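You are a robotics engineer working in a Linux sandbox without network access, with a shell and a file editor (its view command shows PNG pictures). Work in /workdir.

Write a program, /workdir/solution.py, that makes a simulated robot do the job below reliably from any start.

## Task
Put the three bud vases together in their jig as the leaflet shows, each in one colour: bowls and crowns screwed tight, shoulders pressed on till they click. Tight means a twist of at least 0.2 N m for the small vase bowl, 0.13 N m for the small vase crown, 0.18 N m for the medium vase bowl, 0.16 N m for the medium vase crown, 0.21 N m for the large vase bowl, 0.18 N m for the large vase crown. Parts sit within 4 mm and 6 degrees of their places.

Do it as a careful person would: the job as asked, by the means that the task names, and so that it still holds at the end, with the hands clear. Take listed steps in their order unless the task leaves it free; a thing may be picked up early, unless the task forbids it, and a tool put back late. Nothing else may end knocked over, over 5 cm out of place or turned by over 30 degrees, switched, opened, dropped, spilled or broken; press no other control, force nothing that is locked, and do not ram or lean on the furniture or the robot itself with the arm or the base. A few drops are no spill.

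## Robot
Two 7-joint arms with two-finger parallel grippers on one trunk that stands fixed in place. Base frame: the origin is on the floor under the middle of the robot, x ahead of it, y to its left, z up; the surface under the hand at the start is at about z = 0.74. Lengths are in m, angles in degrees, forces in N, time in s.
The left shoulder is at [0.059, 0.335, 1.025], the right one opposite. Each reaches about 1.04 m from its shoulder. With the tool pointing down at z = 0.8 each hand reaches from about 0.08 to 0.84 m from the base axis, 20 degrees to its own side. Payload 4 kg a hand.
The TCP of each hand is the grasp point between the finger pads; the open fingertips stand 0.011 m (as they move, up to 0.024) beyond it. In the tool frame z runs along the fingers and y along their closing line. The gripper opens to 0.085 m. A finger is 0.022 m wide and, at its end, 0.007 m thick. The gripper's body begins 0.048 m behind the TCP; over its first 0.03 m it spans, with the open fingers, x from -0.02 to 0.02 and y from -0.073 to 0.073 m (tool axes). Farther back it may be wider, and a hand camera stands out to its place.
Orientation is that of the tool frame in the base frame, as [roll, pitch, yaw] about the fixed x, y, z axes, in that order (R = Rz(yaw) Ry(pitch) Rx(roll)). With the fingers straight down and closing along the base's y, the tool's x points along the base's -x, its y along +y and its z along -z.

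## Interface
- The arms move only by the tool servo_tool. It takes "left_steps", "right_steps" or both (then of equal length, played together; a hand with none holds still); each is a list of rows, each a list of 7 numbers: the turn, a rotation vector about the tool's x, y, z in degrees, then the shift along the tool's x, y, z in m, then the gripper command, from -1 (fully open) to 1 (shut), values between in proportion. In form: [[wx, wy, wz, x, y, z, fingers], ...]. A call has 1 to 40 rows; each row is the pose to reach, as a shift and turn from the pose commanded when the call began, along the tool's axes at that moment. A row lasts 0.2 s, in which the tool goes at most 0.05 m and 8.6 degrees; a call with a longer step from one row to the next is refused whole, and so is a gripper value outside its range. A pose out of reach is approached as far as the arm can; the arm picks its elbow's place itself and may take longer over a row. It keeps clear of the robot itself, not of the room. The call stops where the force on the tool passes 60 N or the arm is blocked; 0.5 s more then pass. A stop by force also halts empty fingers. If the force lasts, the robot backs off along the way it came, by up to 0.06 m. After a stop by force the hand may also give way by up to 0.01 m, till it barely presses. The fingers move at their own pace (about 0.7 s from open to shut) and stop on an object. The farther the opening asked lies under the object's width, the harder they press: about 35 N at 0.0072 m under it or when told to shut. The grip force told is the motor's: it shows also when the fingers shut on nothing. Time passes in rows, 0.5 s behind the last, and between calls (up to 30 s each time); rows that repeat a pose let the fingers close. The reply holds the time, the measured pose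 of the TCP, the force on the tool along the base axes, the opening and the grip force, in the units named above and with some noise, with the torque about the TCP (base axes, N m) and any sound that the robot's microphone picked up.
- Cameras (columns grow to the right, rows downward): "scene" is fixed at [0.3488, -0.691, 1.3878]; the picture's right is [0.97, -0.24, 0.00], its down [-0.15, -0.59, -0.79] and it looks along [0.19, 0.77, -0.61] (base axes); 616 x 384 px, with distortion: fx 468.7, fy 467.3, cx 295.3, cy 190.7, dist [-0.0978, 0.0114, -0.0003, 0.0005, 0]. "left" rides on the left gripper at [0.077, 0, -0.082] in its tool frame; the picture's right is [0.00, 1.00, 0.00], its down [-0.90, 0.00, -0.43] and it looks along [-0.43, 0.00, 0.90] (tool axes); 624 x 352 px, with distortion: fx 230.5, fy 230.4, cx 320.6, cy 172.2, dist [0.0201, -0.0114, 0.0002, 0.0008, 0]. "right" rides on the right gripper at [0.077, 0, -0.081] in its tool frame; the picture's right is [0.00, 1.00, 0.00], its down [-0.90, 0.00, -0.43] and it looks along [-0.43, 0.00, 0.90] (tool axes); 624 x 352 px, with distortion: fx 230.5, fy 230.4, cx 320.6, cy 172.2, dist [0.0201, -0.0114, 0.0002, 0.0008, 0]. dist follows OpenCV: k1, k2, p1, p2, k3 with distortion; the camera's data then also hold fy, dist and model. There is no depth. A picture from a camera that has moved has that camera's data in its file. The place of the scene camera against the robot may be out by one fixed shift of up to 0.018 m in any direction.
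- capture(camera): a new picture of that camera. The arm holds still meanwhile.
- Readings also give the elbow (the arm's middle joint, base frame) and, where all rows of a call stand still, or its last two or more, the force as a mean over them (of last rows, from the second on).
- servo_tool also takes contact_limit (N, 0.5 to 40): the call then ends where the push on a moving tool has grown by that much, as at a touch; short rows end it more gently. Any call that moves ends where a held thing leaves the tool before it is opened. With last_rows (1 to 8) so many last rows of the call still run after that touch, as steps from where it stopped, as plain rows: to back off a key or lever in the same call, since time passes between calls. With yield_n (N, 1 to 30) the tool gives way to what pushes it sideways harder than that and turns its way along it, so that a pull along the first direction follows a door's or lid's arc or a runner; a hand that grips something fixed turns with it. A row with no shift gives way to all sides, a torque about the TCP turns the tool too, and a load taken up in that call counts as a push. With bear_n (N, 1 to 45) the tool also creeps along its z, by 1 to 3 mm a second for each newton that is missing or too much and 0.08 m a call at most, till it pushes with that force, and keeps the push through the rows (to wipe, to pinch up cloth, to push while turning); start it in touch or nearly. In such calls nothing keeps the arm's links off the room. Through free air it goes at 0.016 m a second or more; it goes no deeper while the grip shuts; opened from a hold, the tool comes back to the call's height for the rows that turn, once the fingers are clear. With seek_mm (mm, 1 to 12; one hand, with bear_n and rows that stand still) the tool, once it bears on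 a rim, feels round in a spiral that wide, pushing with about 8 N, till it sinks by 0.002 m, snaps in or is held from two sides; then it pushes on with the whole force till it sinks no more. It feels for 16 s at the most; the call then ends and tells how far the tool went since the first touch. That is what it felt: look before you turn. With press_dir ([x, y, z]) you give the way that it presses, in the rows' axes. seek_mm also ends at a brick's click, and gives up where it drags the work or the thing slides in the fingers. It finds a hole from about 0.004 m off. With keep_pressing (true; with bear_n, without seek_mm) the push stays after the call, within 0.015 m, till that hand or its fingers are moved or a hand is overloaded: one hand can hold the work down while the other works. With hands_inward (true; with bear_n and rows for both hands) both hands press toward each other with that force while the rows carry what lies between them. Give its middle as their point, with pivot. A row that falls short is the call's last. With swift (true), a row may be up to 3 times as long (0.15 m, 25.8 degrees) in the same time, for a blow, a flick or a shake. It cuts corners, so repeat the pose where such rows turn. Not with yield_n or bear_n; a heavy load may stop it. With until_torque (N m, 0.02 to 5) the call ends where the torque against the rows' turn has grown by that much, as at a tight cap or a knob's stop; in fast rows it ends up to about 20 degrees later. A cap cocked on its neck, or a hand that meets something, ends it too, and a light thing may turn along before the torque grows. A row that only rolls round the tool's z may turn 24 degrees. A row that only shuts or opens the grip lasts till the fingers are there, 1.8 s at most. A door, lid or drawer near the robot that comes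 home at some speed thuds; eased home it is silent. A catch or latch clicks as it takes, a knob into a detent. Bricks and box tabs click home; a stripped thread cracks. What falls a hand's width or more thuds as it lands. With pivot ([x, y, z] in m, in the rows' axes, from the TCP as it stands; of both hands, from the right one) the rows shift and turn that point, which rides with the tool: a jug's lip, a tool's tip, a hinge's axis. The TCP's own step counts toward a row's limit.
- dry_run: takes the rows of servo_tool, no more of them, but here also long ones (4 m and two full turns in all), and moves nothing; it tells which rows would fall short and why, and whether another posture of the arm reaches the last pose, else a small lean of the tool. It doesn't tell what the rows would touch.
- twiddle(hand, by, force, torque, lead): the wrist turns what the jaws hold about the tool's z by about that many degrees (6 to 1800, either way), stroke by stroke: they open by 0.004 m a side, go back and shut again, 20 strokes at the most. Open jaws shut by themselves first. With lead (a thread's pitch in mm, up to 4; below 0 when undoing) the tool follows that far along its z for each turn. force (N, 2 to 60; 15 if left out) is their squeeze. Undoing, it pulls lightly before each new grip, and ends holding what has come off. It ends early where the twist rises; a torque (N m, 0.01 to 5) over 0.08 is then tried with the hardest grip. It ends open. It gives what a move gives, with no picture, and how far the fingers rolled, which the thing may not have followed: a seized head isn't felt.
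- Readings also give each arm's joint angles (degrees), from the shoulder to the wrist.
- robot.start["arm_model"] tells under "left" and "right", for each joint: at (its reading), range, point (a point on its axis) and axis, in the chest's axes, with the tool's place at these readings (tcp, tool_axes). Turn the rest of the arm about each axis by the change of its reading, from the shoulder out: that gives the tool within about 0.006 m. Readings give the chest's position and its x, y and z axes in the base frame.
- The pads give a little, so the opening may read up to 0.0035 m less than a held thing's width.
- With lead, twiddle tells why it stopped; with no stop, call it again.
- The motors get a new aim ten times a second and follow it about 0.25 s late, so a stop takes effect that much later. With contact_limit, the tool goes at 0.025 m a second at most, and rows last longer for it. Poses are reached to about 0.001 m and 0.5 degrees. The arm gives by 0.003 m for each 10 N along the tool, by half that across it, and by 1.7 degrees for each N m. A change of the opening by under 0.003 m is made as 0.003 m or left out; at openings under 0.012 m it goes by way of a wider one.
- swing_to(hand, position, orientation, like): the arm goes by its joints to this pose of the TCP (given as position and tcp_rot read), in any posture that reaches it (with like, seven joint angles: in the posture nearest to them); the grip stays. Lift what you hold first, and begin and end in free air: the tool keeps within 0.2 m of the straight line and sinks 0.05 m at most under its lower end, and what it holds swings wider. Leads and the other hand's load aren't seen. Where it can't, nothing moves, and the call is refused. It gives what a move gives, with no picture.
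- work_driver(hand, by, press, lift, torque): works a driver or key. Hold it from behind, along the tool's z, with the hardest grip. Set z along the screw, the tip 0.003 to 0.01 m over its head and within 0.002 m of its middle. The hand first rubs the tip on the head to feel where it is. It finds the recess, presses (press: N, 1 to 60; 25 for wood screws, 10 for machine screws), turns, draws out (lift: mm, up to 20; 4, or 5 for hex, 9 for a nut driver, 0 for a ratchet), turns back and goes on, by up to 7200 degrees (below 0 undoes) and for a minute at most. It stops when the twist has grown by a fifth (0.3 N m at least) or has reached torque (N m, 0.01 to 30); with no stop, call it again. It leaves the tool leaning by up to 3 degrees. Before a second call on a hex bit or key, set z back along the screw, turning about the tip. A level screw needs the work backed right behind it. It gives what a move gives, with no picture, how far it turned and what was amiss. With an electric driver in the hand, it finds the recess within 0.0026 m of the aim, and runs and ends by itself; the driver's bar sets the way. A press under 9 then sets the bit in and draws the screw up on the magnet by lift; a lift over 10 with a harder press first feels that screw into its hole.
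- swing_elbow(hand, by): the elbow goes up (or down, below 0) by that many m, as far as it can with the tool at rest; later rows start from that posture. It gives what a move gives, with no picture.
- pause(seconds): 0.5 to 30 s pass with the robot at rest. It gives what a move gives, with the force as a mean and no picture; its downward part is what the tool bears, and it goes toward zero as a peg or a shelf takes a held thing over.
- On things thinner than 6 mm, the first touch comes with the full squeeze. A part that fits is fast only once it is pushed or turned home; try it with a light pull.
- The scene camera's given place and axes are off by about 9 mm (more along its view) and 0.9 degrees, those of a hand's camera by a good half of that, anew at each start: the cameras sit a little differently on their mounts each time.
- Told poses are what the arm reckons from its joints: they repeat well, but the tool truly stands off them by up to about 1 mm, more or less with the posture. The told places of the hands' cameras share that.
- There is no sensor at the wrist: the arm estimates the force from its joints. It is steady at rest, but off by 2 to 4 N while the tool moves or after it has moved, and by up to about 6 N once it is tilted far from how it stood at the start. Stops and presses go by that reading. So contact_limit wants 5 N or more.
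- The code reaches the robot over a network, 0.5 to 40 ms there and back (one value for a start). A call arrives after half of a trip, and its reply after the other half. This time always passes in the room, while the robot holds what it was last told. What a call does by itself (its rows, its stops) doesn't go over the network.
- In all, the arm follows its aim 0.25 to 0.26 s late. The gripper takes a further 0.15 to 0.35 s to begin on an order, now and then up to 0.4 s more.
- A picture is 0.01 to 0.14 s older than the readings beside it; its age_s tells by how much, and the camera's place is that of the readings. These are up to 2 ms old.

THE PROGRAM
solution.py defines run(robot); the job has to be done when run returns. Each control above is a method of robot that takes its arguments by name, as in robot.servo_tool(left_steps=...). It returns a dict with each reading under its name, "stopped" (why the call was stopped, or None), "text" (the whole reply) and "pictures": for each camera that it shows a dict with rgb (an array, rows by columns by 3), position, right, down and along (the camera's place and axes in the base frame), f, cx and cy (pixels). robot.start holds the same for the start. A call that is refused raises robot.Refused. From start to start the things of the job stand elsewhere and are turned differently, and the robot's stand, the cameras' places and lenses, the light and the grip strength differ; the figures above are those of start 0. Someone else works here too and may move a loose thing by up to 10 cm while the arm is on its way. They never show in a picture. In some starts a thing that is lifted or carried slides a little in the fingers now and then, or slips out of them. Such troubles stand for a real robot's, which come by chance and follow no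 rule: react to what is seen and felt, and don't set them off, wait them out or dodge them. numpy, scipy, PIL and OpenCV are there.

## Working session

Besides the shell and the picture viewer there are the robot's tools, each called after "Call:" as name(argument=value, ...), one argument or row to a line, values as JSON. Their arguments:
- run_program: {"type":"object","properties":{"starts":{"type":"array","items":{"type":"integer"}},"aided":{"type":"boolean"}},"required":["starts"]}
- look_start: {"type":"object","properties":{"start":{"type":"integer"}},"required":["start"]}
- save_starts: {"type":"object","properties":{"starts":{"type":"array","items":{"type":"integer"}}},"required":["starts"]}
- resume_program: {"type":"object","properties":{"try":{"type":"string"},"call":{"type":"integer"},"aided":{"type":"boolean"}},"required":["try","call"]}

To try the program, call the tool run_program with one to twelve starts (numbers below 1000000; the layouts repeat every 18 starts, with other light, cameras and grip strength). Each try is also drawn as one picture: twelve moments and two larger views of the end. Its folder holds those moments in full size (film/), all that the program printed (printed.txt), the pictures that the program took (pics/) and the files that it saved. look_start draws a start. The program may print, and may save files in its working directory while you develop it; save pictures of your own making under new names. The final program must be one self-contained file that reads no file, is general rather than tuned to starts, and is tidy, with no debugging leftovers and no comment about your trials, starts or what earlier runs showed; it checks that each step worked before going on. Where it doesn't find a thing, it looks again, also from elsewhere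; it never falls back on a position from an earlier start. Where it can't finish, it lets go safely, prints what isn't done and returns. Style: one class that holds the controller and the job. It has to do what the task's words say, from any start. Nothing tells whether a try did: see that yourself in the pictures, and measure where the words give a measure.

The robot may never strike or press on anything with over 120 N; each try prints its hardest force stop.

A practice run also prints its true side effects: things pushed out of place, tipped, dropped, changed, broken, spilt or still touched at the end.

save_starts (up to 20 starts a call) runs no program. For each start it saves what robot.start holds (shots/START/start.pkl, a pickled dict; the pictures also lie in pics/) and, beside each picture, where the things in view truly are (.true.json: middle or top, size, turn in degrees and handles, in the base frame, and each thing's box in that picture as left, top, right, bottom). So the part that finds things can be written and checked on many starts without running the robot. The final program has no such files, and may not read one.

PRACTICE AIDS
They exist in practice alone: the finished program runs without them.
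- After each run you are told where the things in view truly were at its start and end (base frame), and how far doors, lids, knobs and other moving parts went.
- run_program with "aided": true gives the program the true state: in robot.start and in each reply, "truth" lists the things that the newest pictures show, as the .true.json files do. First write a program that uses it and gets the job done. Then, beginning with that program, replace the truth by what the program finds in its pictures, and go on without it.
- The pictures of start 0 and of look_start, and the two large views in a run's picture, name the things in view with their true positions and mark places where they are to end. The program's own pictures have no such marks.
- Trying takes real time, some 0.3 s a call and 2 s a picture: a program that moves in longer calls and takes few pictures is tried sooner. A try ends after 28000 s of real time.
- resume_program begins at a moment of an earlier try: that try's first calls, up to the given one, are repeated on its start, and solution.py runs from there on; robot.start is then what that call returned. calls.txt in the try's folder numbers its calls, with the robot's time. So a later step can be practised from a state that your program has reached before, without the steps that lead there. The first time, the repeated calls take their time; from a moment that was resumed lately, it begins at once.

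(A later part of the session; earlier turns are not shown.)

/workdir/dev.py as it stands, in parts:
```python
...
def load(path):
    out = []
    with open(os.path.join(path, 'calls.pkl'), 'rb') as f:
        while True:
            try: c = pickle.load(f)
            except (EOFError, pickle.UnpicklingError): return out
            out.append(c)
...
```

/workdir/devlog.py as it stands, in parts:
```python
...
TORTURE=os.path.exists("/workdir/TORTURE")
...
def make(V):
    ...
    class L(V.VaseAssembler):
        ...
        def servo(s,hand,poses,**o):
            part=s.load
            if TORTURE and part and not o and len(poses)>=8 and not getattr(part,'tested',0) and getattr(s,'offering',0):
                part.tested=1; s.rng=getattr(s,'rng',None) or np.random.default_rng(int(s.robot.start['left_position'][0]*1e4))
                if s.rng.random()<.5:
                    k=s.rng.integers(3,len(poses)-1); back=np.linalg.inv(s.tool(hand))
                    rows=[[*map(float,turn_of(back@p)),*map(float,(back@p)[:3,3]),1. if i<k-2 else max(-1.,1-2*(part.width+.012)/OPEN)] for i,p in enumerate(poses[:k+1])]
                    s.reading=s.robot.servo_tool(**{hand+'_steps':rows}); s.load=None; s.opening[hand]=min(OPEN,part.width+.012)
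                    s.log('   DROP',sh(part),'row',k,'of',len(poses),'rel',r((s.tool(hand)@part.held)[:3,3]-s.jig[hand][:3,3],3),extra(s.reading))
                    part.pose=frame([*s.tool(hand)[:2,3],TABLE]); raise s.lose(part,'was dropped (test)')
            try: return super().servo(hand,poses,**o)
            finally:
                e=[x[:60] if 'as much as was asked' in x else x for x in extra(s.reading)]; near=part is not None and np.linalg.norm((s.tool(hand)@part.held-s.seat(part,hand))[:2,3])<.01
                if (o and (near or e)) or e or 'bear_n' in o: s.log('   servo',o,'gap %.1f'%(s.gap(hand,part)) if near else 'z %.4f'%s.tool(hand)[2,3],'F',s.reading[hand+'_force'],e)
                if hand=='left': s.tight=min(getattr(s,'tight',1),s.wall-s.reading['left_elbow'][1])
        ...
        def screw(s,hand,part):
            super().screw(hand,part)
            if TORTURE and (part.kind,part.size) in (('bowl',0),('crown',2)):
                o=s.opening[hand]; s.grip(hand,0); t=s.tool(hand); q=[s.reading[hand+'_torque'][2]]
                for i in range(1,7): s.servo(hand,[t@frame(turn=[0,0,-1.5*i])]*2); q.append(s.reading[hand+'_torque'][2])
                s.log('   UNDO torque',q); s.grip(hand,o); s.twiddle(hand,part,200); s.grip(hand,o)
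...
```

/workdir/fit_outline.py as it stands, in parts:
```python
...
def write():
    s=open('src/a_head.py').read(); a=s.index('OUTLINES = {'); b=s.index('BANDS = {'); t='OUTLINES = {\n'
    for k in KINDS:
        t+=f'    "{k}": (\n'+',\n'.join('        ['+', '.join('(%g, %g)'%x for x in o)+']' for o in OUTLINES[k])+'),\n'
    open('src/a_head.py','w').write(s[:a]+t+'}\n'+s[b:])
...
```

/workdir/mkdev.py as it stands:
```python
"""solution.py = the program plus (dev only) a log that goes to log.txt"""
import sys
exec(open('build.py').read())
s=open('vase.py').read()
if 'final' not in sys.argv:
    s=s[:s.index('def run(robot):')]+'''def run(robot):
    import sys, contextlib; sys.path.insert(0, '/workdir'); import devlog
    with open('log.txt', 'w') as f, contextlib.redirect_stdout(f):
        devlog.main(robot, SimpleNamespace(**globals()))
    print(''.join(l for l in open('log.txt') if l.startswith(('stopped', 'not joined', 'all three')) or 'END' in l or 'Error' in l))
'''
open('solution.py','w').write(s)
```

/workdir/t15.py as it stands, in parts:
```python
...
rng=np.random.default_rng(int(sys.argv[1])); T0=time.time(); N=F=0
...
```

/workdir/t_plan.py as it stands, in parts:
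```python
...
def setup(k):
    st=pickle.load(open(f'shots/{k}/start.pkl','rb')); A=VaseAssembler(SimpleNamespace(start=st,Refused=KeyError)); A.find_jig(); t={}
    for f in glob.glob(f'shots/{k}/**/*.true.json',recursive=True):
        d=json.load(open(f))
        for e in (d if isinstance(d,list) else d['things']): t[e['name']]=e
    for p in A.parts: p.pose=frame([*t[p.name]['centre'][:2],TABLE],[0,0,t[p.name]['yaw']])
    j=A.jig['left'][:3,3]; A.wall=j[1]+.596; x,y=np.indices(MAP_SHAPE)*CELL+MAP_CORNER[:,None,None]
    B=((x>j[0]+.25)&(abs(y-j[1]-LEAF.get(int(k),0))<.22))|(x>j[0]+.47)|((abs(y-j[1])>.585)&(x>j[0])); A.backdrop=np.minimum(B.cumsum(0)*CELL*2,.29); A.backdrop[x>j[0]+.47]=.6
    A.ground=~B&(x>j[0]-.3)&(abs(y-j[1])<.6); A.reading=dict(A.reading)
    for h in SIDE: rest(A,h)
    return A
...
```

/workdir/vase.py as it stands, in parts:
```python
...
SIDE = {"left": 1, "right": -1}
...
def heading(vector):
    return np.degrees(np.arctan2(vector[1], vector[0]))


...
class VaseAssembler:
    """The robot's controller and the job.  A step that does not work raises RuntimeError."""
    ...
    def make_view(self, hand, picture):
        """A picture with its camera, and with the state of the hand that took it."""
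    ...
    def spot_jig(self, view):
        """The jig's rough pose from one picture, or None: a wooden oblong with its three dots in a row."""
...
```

View /workdir/v/s.png

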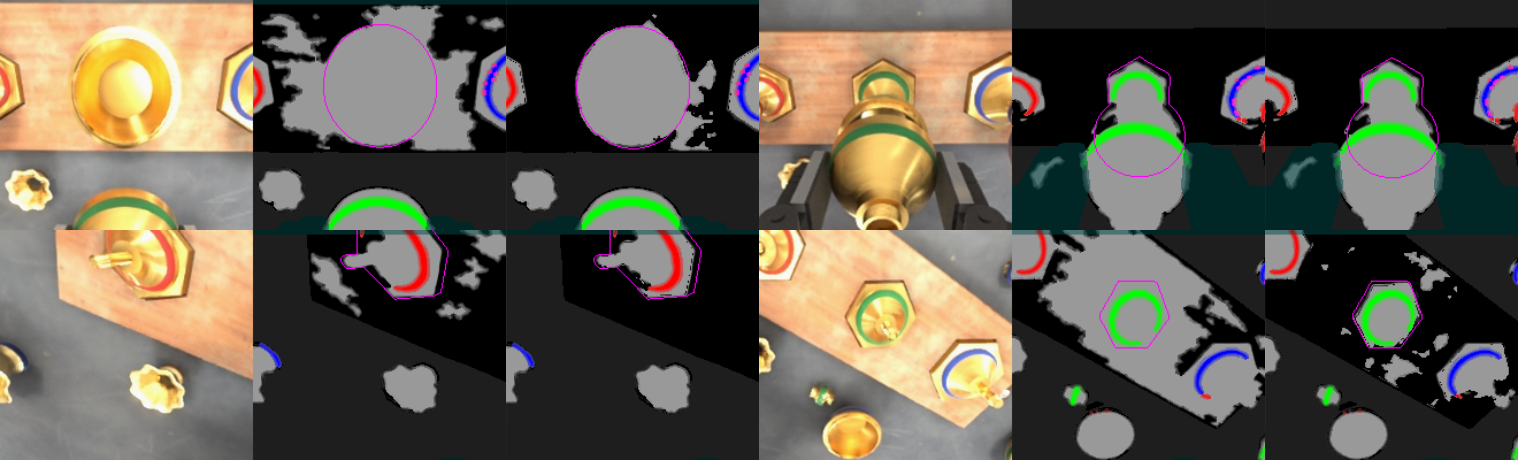

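Call:
save_starts(
  starts=[100,101,102,103,104,105,106,107,108,109,110,111,112,113,114,115,116,117,118,119],
)

```text
shots/100: start.pkl, pics/000_scene.true.json, pics/000_right.true.json, pics/000_left.true.json
shots/101: start.pkl, pics/000_scene.true.json, pics/000_right.true.json, pics/000_left.true.json
shots/102: start.pkl, pics/000_scene.true.json, pics/000_right.true.json, pics/000_left.true.json
shots/103: start.pkl, pics/000_scene.true.json, pics/000_right.true.json, pics/000_left.true.json
shots/104: start.pkl, pics/000_scene.true.json, pics/000_right.true.json, pics/000_left.true.json
shots/105: start.pkl, pics/000_scene.true.json, pics/000_right.true.json, pics/000_left.true.json
shots/106: start.pkl, pics/000_scene.true.json, pics/000_right.true.json, pics/000_left.true.json
shots/107: start.pkl, pics/000_scene.true.json, pics/000_right.true.json, pics/000_left.true.json
shots/108: start.pkl, pics/000_scene.true.json, pics/000_right.true.json, pics/000_left.true.json
shots/109: start.pkl, pics/000_scene.true.json, pics/000_right.true.json, pics/000_left.true.json
shots/110: start.pkl, pics/000_scene.true.json, pics/000_right.true.json, pics/000_left.true.json
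shots/111: start.pkl, pics/000_scene.true.json, pics/000_right.true.json, pics/000_left.true.json
shots/112: start.pkl, pics/000_scene.true.json, pics/000_right.true.json, pics/000_left.true.json
shots/113: start.pkl, pics/000_scene.true.json, pics/000_right.true.json, pics/000_left.true.json
shots/114: start.pkl, pics/000_scene.true.json, pics/000_right.true.json, pics/000_left.true.json
shots/115: start.pkl, pics/000_scene.true.json, pics/000_right.true.json, pics/000_left.true.json
shots/116: start.pkl, pics/000_scene.true.json, pics/000_right.true.json, pics/000_left.true.json
shots/117: start.pkl, pics/000_scene.true.json, pics/000_right.true.json, pics/000_left.true.json
shots/118: start.pkl, pics/000_scene.true.json, pics/000_right.true.json, pics/000_left.true.json
shots/119: start.pkl, pics/000_scene.true.json, pics/000_right.true.json, pics/000_left.true.json
```

```bash
cd /workdir; sed -n 75,170p src/c_jig.py
```

```text
            board, rim = np.float32(beyond < 0), np.float32((beyond > 0) & (beyond < 0.02))
            end = np.float32(np.linalg.norm(local - self.dot(2)[:2], axis=2) < 0.02)
            score = sum(cv2.filter2D(image, -1, kernel, borderType=cv2.BORDER_CONSTANT) for image, kernel in (
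                (wood - bare, (board - rim) / board.sum()), (blue, 0.2 * end / end.sum())))
            at = np.unravel_index(score.argmax(), score.shape)
            if score[at] > best[0]:
                best = (score[at], frame([x[at], y[at], TABLE], [0, 0, yaw]))
        return best[1] if best[0] > 0.9 else None

    def dot_edges(self, view, jig, size):
        """Pixels on the edge of one pocket's dot, with their normals; None if it is not seen whole."""
        cell, ring = 0.001, circle(36)
        offsets = np.dstack(np.meshgrid(*[np.arange(-47, 48) * cell] * 2, [0], indexing="ij")).reshape(95, 95, 3)
        centre = apply(jig, self.dot(size))
        pixels = self.project(view, centre + offsets)
        colour, seen = sample(view.rgb, pixels) + 1, sample(view.free, pixels) > 0
        if seen.mean() < 0.5:
            return None
        colour /= np.linalg.norm(colour, axis=2, keepdims=True)
        unlike = np.float32(np.linalg.norm(colour - np.median(colour[seen], axis=0), axis=2) > 0.15)
        radius = np.linalg.norm(offsets[30:-30, 30:-30], axis=2)
        shape = np.float32(radius < DOT_RADIUS) - np.float32((radius > DOT_RADIUS) & (radius < 0.017))
        score = cv2.matchTemplate(unlike, shape, cv2.TM_CCORR) / (shape > 0).sum()
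        if score.max() < 0.65:
            return None
        centre = centre + offsets[17:-17, 17:-17][np.unravel_index(score.argmax(), score.shape)]
        if not sample(view.free, self.project(view, centre + ring[None] * DOT_RADIUS)).all():
            return None
        outline = self.project(view, centre + ring * DOT_RADIUS)
        normals = self.project(view, centre + ring * DOT_RADIUS * 1.01) - outline
        normals /= np.linalg.norm(normals, axis=1, keepdims=True)
        steps = np.arange(-4.5, 4.6, 0.25)
        strips = sample(view.rgb, outline[:, None] + normals[:, None] * steps[:, None])
        change, steps = np.linalg.norm(strips[:, 8:] - strips[:, :-8], axis=2), steps[4:-4]
        weight = np.clip(change - 0.6 * change.max(1, keepdims=True), 1e-6, None)
        weight *= abs(steps - steps[change.argmax(1)][:, None]) < 1.6
        return outline + normals * ((weight * steps).sum(1) / weight.sum(1))[:, None], normals

    def solve_mount(self, hand, views):
        """Fit the camera's mount and the jig's pose to the dots; returns whether they agree well."""
        def unpack(p):
            return frame(p[:3] * MM, p[3:6]), shifted(jig @ frame(turn=[0, 0, p[8]]), [p[6] * MM, p[7] * MM, 0])

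        def misses(p):
            mount, pose = unpack(p)
            rim = circle(36) * (DOT_RADIUS + p[9] * MM)
            return np.array([((self.project(view, apply(pose, self.dot(size)) + rim, view.told @ mount) - edge)
                              * normals).sum(1) for view, size, edge, normals in found])

        loose = np.array([6, 6, 6, 0.7, 0.7, 0.7, 30, 30, 10, 0.5])
        for _ in range(2):
            jig, p = self.jig[hand], np.zeros(10)
            found = [(view, size, self.dot_edges(view, jig, size)) for view in views for size in range(3)]
            found = [(view, size, *edges) for view, size, edges in found if edges]
            if len(found) < 8:
                return False
            for scale in (3, 0.4):
                p = least_squares(lambda q: np.r_[misses(q).ravel(), q / loose], p, loss="soft_l1", f_scale=scale).x
            self.mount[hand], self.jig[hand] = unpack(p)
            for view in views:
                self.orient(view)
        return (np.median(abs(misses(p)), axis=1) < 0.5).sum() >= 8

    def find_jig(self):
        """Find the jig roughly, from the first pictures or else from further ones."""
        def views():
            yield from [self.make_view(hand, self.robot.start["pictures"][hand]) for hand in SIDE]
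            for hand, side in SIDE.items():
                self.unwind(hand)
                home = self.tool(hand)
                for x, y in ((0.45, 0.15), (0.58, 0.15), (0.45, 0.3)):
                    self.move(hand, tool_pose([x, y * side, TABLE + 0.28], 0, 15))
                    view = self.look(hand)
                    self.move(hand, home)
                    yield view

        for view in views():
            jig = self.spot_jig(view)
            if jig is not None:
                self.jig = {hand: jig for hand in SIDE}
                return
        raise RuntimeError("the jig was not found")

    def calibrate(self, hand):
        """Look at the jig from all round until the camera's mount is known; returns the views."""
        views, centre = [], self.jig[hand][:3, 3]
        for yaw, height in ((0, 0.20), (-110, 0.11), (-40, 0.16), (40, 0.11), (110, 0.17),
                            (70, 0.20), (20, 0.13), (-20, 0.11), (-80, 0.15)):
            pose = tool_pose(centre + [0, 0, height], yaw + self.bearing(hand, centre)) @ frame([-0.02, 0, 0])
            if self.travel(hand, self.within_reach(hand, pose, 0.68)):
                views.append(self.look(hand))
                if len(views) >= 5 and self.solve_mount(hand, views):
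                    return views
        raise RuntimeError(f"the {hand} camera could not be calibrated")
```

```bash
cd /workdir; cat > t20.py <<'E'
from vase import *
import pickle,sys
ims=[]
for k in [10]+list(range(100,120)):
    st=pickle.load(open(f'shots/{k}/start.pkl','rb')); A=VaseAssembler(SimpleNamespace(start=st,Refused=KeyError)); s=''
    for h in SIDE:
        v=A.make_view(h,st['pictures'][h]); j=A.spot_jig(v); raw=st['pictures'][h]['rgb']; m=np.median(raw[:200].reshape(-1,3),0)
        s+=' | %s grey %3.0f cast %.2f %.2f %s'%(h[0],v.grey,m[0]/m[1],m[2]/m[1],None if j is None else '%.3f %.3f %.0f'%(*j[:2,3],heading(j[:3,0])))
    print(k,k%18,s); im=cv2.resize(st['pictures']['right']['rgb'][...,::-1],(300,170)); cv2.putText(im,str(k),(3,14),0,.5,(0,255,255)); ims.append(im)
ims=ims[1:]; cv2.imwrite('v/s.png',np.vstack([np.hstack(ims[i:i+5]) for i in range(0,20,5)]))
E
python3 t20.py
```

```text
10 10  | l grey 100 cast 0.99 1.02 0.611 -0.069 0 | r grey 135 cast 1.01 1.02 0.605 -0.078 0
100 10  | l grey 102 cast 1.00 0.95 0.617 -0.066 0 | r grey  86 cast 0.98 1.06 0.614 -0.060 0
101 11  | l grey  90 cast 1.00 0.99 0.563 0.036 0 | r grey  92 cast 1.02 0.99 0.557 0.012 0
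102 12  | l grey 118 cast 0.96 0.98 0.560 0.087 0 | r grey 108 cast 0.98 0.98 0.557 0.090 0
103 13  | l grey 110 cast 1.04 0.96 0.560 -0.123 0 | r grey 106 cast 1.03 0.97 0.560 -0.117 0
104 14  | l grey 116 cast 1.02 0.94 0.557 -0.126 0 | r grey 113 cast 1.04 0.97 0.569 -0.138 0
105 15  | l grey 108 cast 1.03 0.91 0.605 -0.027 0 | r grey  90 cast 1.04 0.92 0.608 -0.021 0
106 16  | l grey  95 cast 1.01 0.97 0.557 -0.018 0 | r grey  92 cast 1.01 0.96 0.563 -0.021 0
107 17  | l grey  98 cast 1.06 0.98 0.503 -0.063 0 | r grey  89 cast 1.04 0.97 0.515 -0.078 0
108 0  | l grey 102 cast 1.03 0.99 0.506 0.069 0 | r grey 106 cast 1.05 0.99 0.509 0.075 0
109 1  | l grey 133 cast 0.99 0.96 0.557 -0.024 0 | r grey 112 cast 0.99 0.97 0.557 -0.027 0
110 2  | l grey 108 cast 1.03 0.94 0.560 -0.015 0 | r grey  90 cast 1.02 0.96 0.563 -0.018 0
111 3  | l grey 114 cast 0.99 0.98 0.515 0.024 0 | r grey 104 cast 1.01 0.99 0.512 0.036 0
112 4  | l grey 100 cast 1.00 0.96 0.560 -0.012 0 | r grey  87 cast 0.99 0.99 0.554 -0.024 0
113 5  | l grey 108 cast 1.02 0.96 0.608 0.078 0 | r grey 123 cast 1.02 0.97 0.599 0.078 0
114 6  | l grey 113 cast 0.96 1.01 0.596 -0.063 0 | r grey 115 cast 0.97 1.03 0.608 -0.072 0
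115 7  | l grey 114 cast 1.03 0.91 0.560 -0.015 0 | r grey 100 cast 1.02 0.96 0.566 -0.009 0
116 8  | l grey  83 cast 0.96 1.01 0.611 -0.087 0 | r grey  95 cast 1.00 1.00 0.608 -0.078 0
117 9  | l grey 100 cast 1.03 0.94 0.551 -0.021 0 | r grey 109 cast 1.03 0.95 0.563 -0.018 0
118 10  | l grey 113 cast 1.04 0.95 0.602 -0.069 0 | r grey  96 cast 1.00 0.98 0.608 -0.072 0
119 11  | l grey  92 cast 1.00 0.94 0.572 0.024 0 | r grey  81 cast 1.04 0.95 0.566 0.018 0
```

View /workdir/v/s.png

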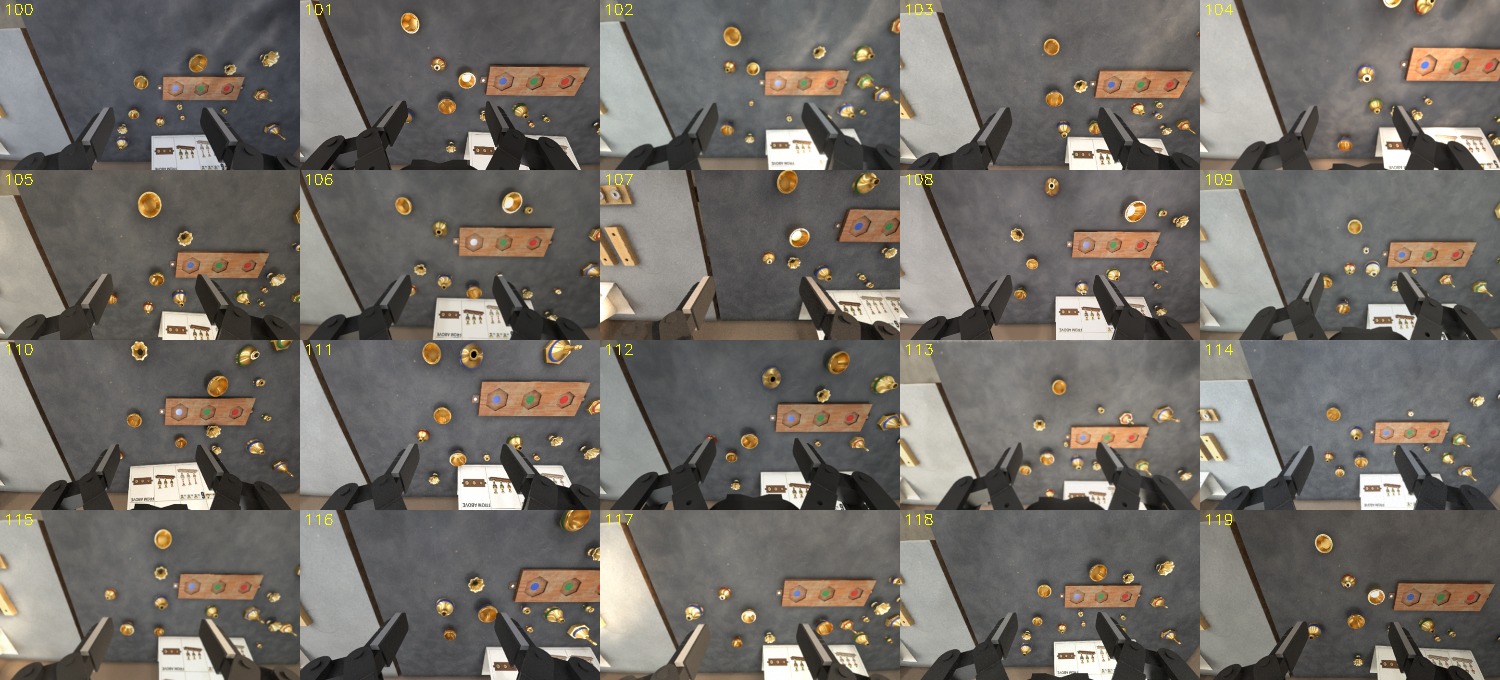

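```bash
cd /workdir; grep -B8 -A8 "does not go" runs/022_start8/log.txt | cut -c1-190; grep -h -B1 "slipped out" runs/0*/log.txt | grep servo | cut -c1-110; grep -h "gap" runs/022_*/log.txt | grep contact | awk '{print $7}' | sort -n | tr '\n' ' '
```

```text
 196.0 #116 recognise 3 views 0s missing [] moved []
 196.0 #116    found large foot [0.503, -0.243, 0.74] tilt 0 err[0.4, -1.0, -0.2] tilt 0 dyaw 0.0
 196.0 #116 PICK large foot right [0.503, -0.243, 0.81] yaw 42 roll -0 pitch 0->0 w 0.008 to seat
 200.0 #118    confirm 0.87 [-0.0, 0.1] err[0.3, -0.9, -0.2] tilt 0 dyaw -0.9 w 0.0300
 203.3 #121    confirm 0.87 [0.0, -0.0] err[0.3, -1.0, -0.2] tilt 0 dyaw -0.6 w 0.0300
 208.9 #127    confirm 0.86 [0.1, -0.2] err[-0.6, -0.2, -0.2] tilt 0 dyaw -0.5 w 0.0076
 219.1 #135    servo {'contact_limit': 6} gap 4.6 F [-0.7, -1.4, -0.7] ['stopped in row 5  touch']
 236.2 #136    servo {'bear_n': 10, 'seek_mm': 3} gap 3.0 F [-5.2, 0.4, 7.3] ['the right tool went since the first touch: [0.0008, -0.0002, -0.0009]']
setback: the large vase foot does not go into its place
 242.9 #139    servo {'contact_limit': 6} z 0.8129 F [-0.9, -1.5, 0.4] ['stopped in row 11  touch']
 244.4 #140 PICK large foot right [0.489, -0.271, 0.81] yaw -52 roll -0 pitch 0->0 w 0.008 to seat
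 247.6 #142    confirm 0.86 [-0.4, 0.1] err[-0.5, -0.1, -0.2] tilt 0 dyaw 0.5 w 0.0300
 251.3 #145    confirm 0.87 [-0.1, -0.1] err[-0.6, -0.2, -0.2] tilt 0 dyaw -0.1 w 0.0300
 256.9 #151    confirm 0.88 [-0.5, -0.2] err[-0.1, -0.4, -0.2] tilt 0 dyaw -0.6 w 0.0076
 268.2 #158    servo {'contact_limit': 6} gap -0.1 F [-0.4, -0.2, -1.7] ['stopped in row 9  touch']
joined the large vase foot
 273.1 #161    square_up right [3.0, 48.0, -26.0, 72.0, 21.0, 64.0, -8.0] [18.0, 45.0, 4.0, 73.0, -3.0, 62.0, 9.0] []
 281.0 #176    servo {}  F [0.2, 0.8, -0.6] ['stopped in row 6 (left hand): the held thing left the tool; the 
 335.9 #211    servo {}  F [-1.3, -0.7, -0.6] ['stopped in row 10 (left hand): the held thing left the tool; t
 172.7 #89    servo {}  F [0.8, 0.5, 0.9] ['stopped in row 5 (left hand): the held thing left the tool; the co
 306.7 #177    servo {}  F [1.9, -1.1, -1.2] ['stopped in row 5 (left hand): the held thing left the tool; the
 158.6 #84    servo {}  F [-1.4, -1.6, -0.8] ['stopped in row 8 : the held thing left the tool']
 333.5 #208    servo {}  F [1.0, -1.4, -0.3] ['stopped in row 8 : the held thing left the tool']
1213.8 #476    servo {}  F [0.8, 0.7, 0.8] ['stopped in row 9 : the held thing left the tool']
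 570.4 #259    servo {}  F [0.8, -1.3, -0.5] ['stopped in row 8 : the held thing left the tool']
 566.5 #284    servo {} z 0.8189 F [-1.0, -0.6, -2.7] ['stopped in row 5 : the held thing left the tool']
1008.8 #425    servo {} z 0.8756 F [-0.6, 0.2, -0.8] ['stopped in row 8 : the held thing left the tool']
1059.7 #452    servo {} z 0.8238 F [1.0, -1.1, -0.8] ['stopped in row 12 : the held thing left the tool']
1526.1 #658    servo {} z 0.8036 F [0.4, 1.1, 0.3] ['stopped in row 24 : the held thing left the tool']
-0.5 -0.5 -0.3 -0.3 -0.2 -0.2 -0.2 -0.2 -0.2 -0.2 -0.1 -0.1 -0.1 -0.1 -0.1 -0.1 -0.1 -0.1 -0.1 -0.0 0.0 0.0 0.0 0.0 0.0 0.1 0.1 0.1 0.1 0.1 0.1 0.1 0.1 0.1 0.2 0.2 0.2 0.3 0.3 0.4 0.4 0.4 0.8 3.5 4.1 4.3 4.6 5.9 
```

```bash
cd /workdir; python3 - <<'E'
s=open('devlog.py').read()
old=s[s.index("            if TORTURE and part and not o"):s.index("                    k=s.rng.integers")]
new="""            if TORTURE and part and not o and len(poses)>=6 and not getattr(part,'tested',0) and getattr(s,'offering',0):
                s.rng=getattr(s,'rng',None) or np.random.default_rng(int(s.robot.start['left_position'][0]*1e4))
                if not hasattr(part,'when'): part.when=0 if s.rng.random()>(.6 if part.kind in('foot','shoulder') else .4) else 1+(s.rng.random()<.4)
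                part.when-=1
                if part.when<=0: part.tested=1
                if part.when==0:
"""
s=s.replace(old,new).replace("if TORTURE and (part.kind,part.size) in","if 0 and (part.kind,part.size) in")
open('devlog.py','w').write(s)
E
python3 mkdev.py; python3 lint.py; timeout 100 python3 t15.py 5 30 | tail -1; cp -r src v/src_023
```

```text
long lines: [316, 637, 855, 927, 955, 1056, 1161, 1326]
0 of 28
```

Call:
run_program(
  starts=[117,112,110,107],
  aided=true,
)

```text
start 117: the program ran to its end; ended at 1418 s after 560 calls; force stops 0; side effects: none; picture: runs/024_start117/film.png
truly, at the start (base frame, m): small vase foot middle [0.704, 0.105, 0.768], turned -88.0 degrees; small vase stem middle [0.677, 0.17, 0.75], turned 69.0 degrees; medium vase foot middle [0.486, 0.374, 0.771], turned 33.0 degrees; medium vase stem middle [0.792, 0.325, 0.751], turned 136.0 degrees; large vase foot middle [0.689, 0.3, 0.774], turned -76.0 degrees; large vase stem middle [0.515, 0.199, 0.753], turned -41.0 degrees; small vase bowl middle [0.786, -0.343, 0.757], turned 72.0 degrees; small vase shoulder middle [0.563, -0.376, 0.759], turned 65.0 degrees; small vase crown middle [0.593, 0.265, 0.754], turned 122.0 degrees; medium vase bowl middle [0.645, -0.291, 0.759], turned -73.0 degrees; medium vase shoulder middle [0.779, 0.193, 0.762], turned 94.0 degrees; medium vase crown middle [0.761, -0.206, 0.755], turned 70.0 degrees; large vase bowl middle [0.697, -0.003, 0.761], turned 137.0 degrees; large vase shoulder middle [0.636, -0.498, 0.764], turned -23.0 degrees; large vase crown middle [0.613, 0.18, 0.757], turned 65.0 degrees
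truly, at the end (base frame, m): small vase foot middle [0.562, 0.08, 0.778], turned -91.0 degrees; medium vase foot middle [0.562, -0.02, 0.781], turned 31.0 degrees; medium vase stem middle [0.562, -0.02, 0.794], turned 138.0 degrees; large vase foot middle [0.562, -0.12, 0.784], turned -89.0 degrees; large vase stem middle [0.562, -0.119, 0.799], turned -58.0 degrees; small vase bowl middle [0.562, 0.08, 0.816], turned -28.0 degrees; small vase shoulder middle [0.562, 0.08, 0.848], turned -85.0 degrees; small vase crown middle [0.562, 0.08, 0.875], turned 148.0 degrees; medium vase bowl middle [0.562, -0.02, 0.825], turned -88.0 degrees; medium vase shoulder middle [0.562, -0.02, 0.861], turned 106.0 degrees; medium vase crown middle [0.562, -0.02, 0.892], turned 39.0 degrees; large vase bowl middle [0.562, -0.12, 0.833], turned 101.0 degrees; large vase shoulder middle [0.562, -0.12, 0.875], turned -52.0 degrees; large vase crown middle [0.562, -0.12, 0.91], turned -64.0 degrees; leaflet middle [0.926, -0.02, 0.873], turned -90.0 degrees
all three vases are put together
1417.9 #560 END real 2158s cpu 45s elbow-wall 0.163 {'servo_tool': (403, 1030), 'swing_to': (9, 20), 'capture': (139, 180), 'twiddle': (9, 872)}

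start 112: the program ran to its end; ended at 1748 s after 705 calls; force stops 0; side effects: none; picture: runs/024_start112/film.png
truly, at the start (base frame, m): small vase foot middle [0.665, 0.146, 0.768], turned -1.0 degrees; small vase stem middle [0.666, -0.005, 0.75], turned -134.0 degrees; medium vase foot middle [0.45, 0.249, 0.771], turned -85.0 degrees; medium vase stem middle [0.48, 0.326, 0.751], turned 110.0 degrees; large vase foot middle [0.579, 0.223, 0.774], turned -164.0 degrees; large vase stem middle [0.78, -0.013, 0.753], turned 67.0 degrees; small vase bowl middle [0.718, -0.335, 0.757], turned 172.0 degrees; small vase shoulder middle [0.655, -0.414, 0.759], turned 114.0 degrees; small vase crown middle [0.483, -0.039, 0.754], turned 141.0 degrees; medium vase bowl middle [0.398, -0.026, 0.759], turned -142.0 degrees; medium vase shoulder middle [0.454, 0.14, 0.762], turned 22.0 degrees; medium vase crown middle [0.886, -0.333, 0.755], turned -172.0 degrees; large vase bowl middle [0.637, -0.263, 0.761], turned 10.0 degrees; large vase shoulder middle [0.434, -0.196, 0.764], turned 42.0 degrees; large vase crown middle [0.66, 0.315, 0.757], turned -173.0 degrees
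truly, at the end (base frame, m): small vase foot middle [0.562, 0.08, 0.778], turned 28.0 degrees; medium vase foot middle [0.562, -0.02, 0.781], turned -29.0 degrees; medium vase stem middle [0.562, -0.019, 0.794], turned 155.0 degrees; large vase foot middle [0.562, -0.12, 0.784], turned -150.0 degrees; large vase stem middle [0.562, -0.12, 0.799], turned 73.0 degrees; small vase bowl middle [0.562, 0.08, 0.816], turned 108.0 degrees; small vase shoulder middle [0.562, 0.08, 0.848], turned 114.0 degrees; small vase crown middle [0.562, 0.08, 0.875], turned 12.0 degrees; medium vase bowl middle [0.562, -0.02, 0.825], turned -172.0 degrees; medium vase shoulder middle [0.562, -0.02, 0.861], turned -161.0 degrees; medium vase crown middle [0.562, -0.02, 0.893], turned 145.0 degrees; large vase bowl middle [0.562, -0.12, 0.833], turned -16.0 degrees; large vase shoulder middle [0.562, -0.12, 0.875], turned -4.0 degrees; large vase crown middle [0.562, -0.12, 0.91], turned 103.0 degrees; leaflet middle [0.921, -0.007, 0.873], turned -89.0 degrees
all three vases are put together
1747.8 #705 END real 2565s cpu 60s elbow-wall 0.167 {'servo_tool': (497, 1342), 'swing_to': (12, 31), 'capture': (187, 235), 'twiddle': (9, 888)}

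start 110: the program ran to its end; ended at 1035 s after 309 calls; force stops 0; side effects: none; picture: runs/024_start110/film.png
truly, at the start (base frame, m): small vase foot middle [0.518, 0.339, 0.768], turned -164.0 degrees; small vase stem middle [0.545, 0.398, 0.75], turned 100.0 degrees; medium vase foot middle [0.348, 0.149, 0.771], turned -168.0 degrees; medium vase stem middle [0.582, 0.198, 0.751], turned -118.0 degrees; large vase foot middle [0.824, 0.371, 0.774], turned 117.0 degrees; large vase stem middle [0.462, 0.121, 0.753], turned -22.0 degrees; small vase bowl middle [0.684, -0.104, 0.757], turned 83.0 degrees; small vase shoulder middle [0.766, -0.37, 0.759], turned -35.0 degrees; small vase crown middle [0.724, 0.046, 0.754], turned -21.0 degrees; medium vase bowl middle [0.585, -0.28, 0.759], turned 107.0 degrees; medium vase shoulder middle [0.39, 0.06, 0.762], turned -94.0 degrees; medium vase crown middle [0.379, -0.25, 0.755], turned -114.0 degrees; large vase bowl middle [0.47, -0.019, 0.761], turned 104.0 degrees; large vase shoulder middle [0.714, 0.21, 0.764], turned 11.0 degrees; large vase crown middle [0.631, 0.009, 0.757], turned 77.0 degrees
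truly, at the end (base frame, m): small vase foot middle [0.498, 0.218, 0.753], turned 2.0 degrees; small vase stem middle [0.545, 0.398, 0.75], turned 100.0 degrees; medium vase foot middle [0.348, 0.149, 0.771], turned -168.0 degrees; medium vase stem middle [0.582, 0.198, 0.751], turned -118.0 degrees; large vase foot middle [0.824, 0.371, 0.774], turned 117.0 degrees; large vase stem middle [0.462, 0.121, 0.753], turned -22.0 degrees; small vase bowl middle [0.684, -0.104, 0.757], turned 83.0 degrees; small vase shoulder middle [0.766, -0.37, 0.759], turned -35.0 degrees; small vase crown middle [0.724, 0.046, 0.754], turned -21.0 degrees; medium vase bowl middle [0.585, -0.28, 0.759], turned 107.0 degrees; medium vase shoulder middle [0.39, 0.06, 0.762], turned -94.0 degrees; medium vase crown middle [0.379, -0.25, 0.755], turned -114.0 degrees; large vase bowl middle [0.47, -0.019, 0.761], turned 104.0 degrees; large vase shoulder middle [0.714, 0.21, 0.764], turned 11.0 degrees; large vase crown middle [0.631, 0.009, 0.757], turned 77.0 degrees; washer board middle [0.477, -0.915, 0.749], turned -90.0 degrees
stopped: DEV cut off
1034.8 #309 END real 1514s cpu 423s elbow-wall 0.127 {'servo_tool': (185, 891), 'capture': (121, 175), 'swing_to': (3, 9)}

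start 107: the program ran to its end; ended at 793 s after 382 calls; force stops 0; side effects: none; picture: runs/024_start107/film.png
truly, at the start (base frame, m): small vase foot middle [0.407, 0.276, 0.768], turned 10.0 degrees; small vase stem middle [0.588, 0.131, 0.75], turned 67.0 degrees; medium vase foot middle [0.636, 0.311, 0.771], turned 30.0 degrees; medium vase stem middle [0.707, -0.081, 0.751], turned -16.0 degrees; large vase foot middle [0.458, 0.181, 0.774], turned -86.0 degrees; large vase stem middle [0.742, -0.038, 0.753], turned -176.0 degrees; small vase bowl middle [0.33, -0.281, 0.757], turned 88.0 degrees; small vase shoulder middle [0.629, -0.45, 0.759], turned -65.0 degrees; small vase crown middle [0.598, -0.036, 0.754], turned 5.0 degrees; medium vase bowl middle [0.397, -0.42, 0.759], turned -176.0 degrees; medium vase shoulder middle [0.395, -0.2, 0.762], turned 70.0 degrees; medium vase crown middle [0.638, -0.362, 0.755], turned -115.0 degrees; large vase bowl middle [0.543, -0.363, 0.761], turned -98.0 degrees; large vase shoulder middle [0.691, -0.235, 0.764], turned 165.0 degrees; large vase crown middle [0.652, 0.15, 0.757], turned 131.0 degrees
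truly, at the end (base frame, m): small vase foot middle [0.513, 0.03, 0.778], turned 30.0 degrees; small vase stem middle [0.513, 0.03, 0.789], turned 68.0 degrees; medium vase foot middle [0.512, -0.069, 0.781], turned 30.0 degrees; medium vase stem middle [0.512, -0.069, 0.794], turned -37.0 degrees; large vase foot middle [0.513, -0.17, 0.784], turned -30.0 degrees; large vase stem middle [0.469, -0.068, 0.769], turned 74.0 degrees; small vase bowl middle [0.33, -0.281, 0.757], turned 88.0 degrees; small vase shoulder middle [0.629, -0.45, 0.759], turned -65.0 degrees; small vase crown middle [0.598, -0.036, 0.754], turned 5.0 degrees; medium vase bowl middle [0.397, -0.42, 0.759], turned -176.0 degrees; medium vase shoulder middle [0.395, -0.2, 0.762], turned 70.0 degrees; medium vase crown middle [0.638, -0.362, 0.755], turned -115.0 degrees; large vase bowl middle [0.543, -0.363, 0.761], turned -98.0 degrees; large vase shoulder middle [0.691, -0.235, 0.764], turned 165.0 degrees; large vase crown middle [0.652, 0.15, 0.757], turned 131.0 degrees
stopped: DEV too many sweeps
 792.7 #382 END real 1125s cpu 141s elbow-wall 0.133 {'servo_tool': (240, 761), 'capture': (135, 189), 'swing_to': (7, 20)}
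```

```bash
cd /workdir && ls && ls runs | tail -12 && wc -l src/*.py
```

```text
TORTURE
__pycache__
build.py
cal0.pkl
cal1.py
calls.py
dev.py
devlog.py
ed.py
fit_outline.py
gl.py
grab.py
lint.py
load13.py
mech.py
mkdev.py
pics
rp.py
runs
sheet.py
shots
side.py
sm.sh
solution.py
src
st.py
start0
stats.py
stats2.py
t1.py
t10.py
t11.py
t12.py
t13.py
t14.py
t15.py
t16.py
t17.py
t18.py
t19.py
t2.py
t20.py
t3.py
t4.py
t5.py
t6.py
t7.py
t8.py
t9.py
t_cal.py
t_col.py
t_dots.py
t_fit.py
t_ik.py
t_jig.py
t_ortho.py
t_ov.py
t_plan.py
t_rec.py
t_seg.py
t_v.py
v
vase.py
vlib.py
xlib.py
019_start6
019_start7
020_start4
021_start4
022_start10
022_start15
022_start8
022_start9
024_start107
024_start110
024_start112
024_start117
  200 src/a_head.py
  258 src/b_move.py
  168 src/c_jig.py
  169 src/d_see.py
  205 src/e_find.py
  190 src/f_plan.py
   74 src/g_handle.py
  106 src/h_join.py
   73 src/i_job.py
 1443 total
```

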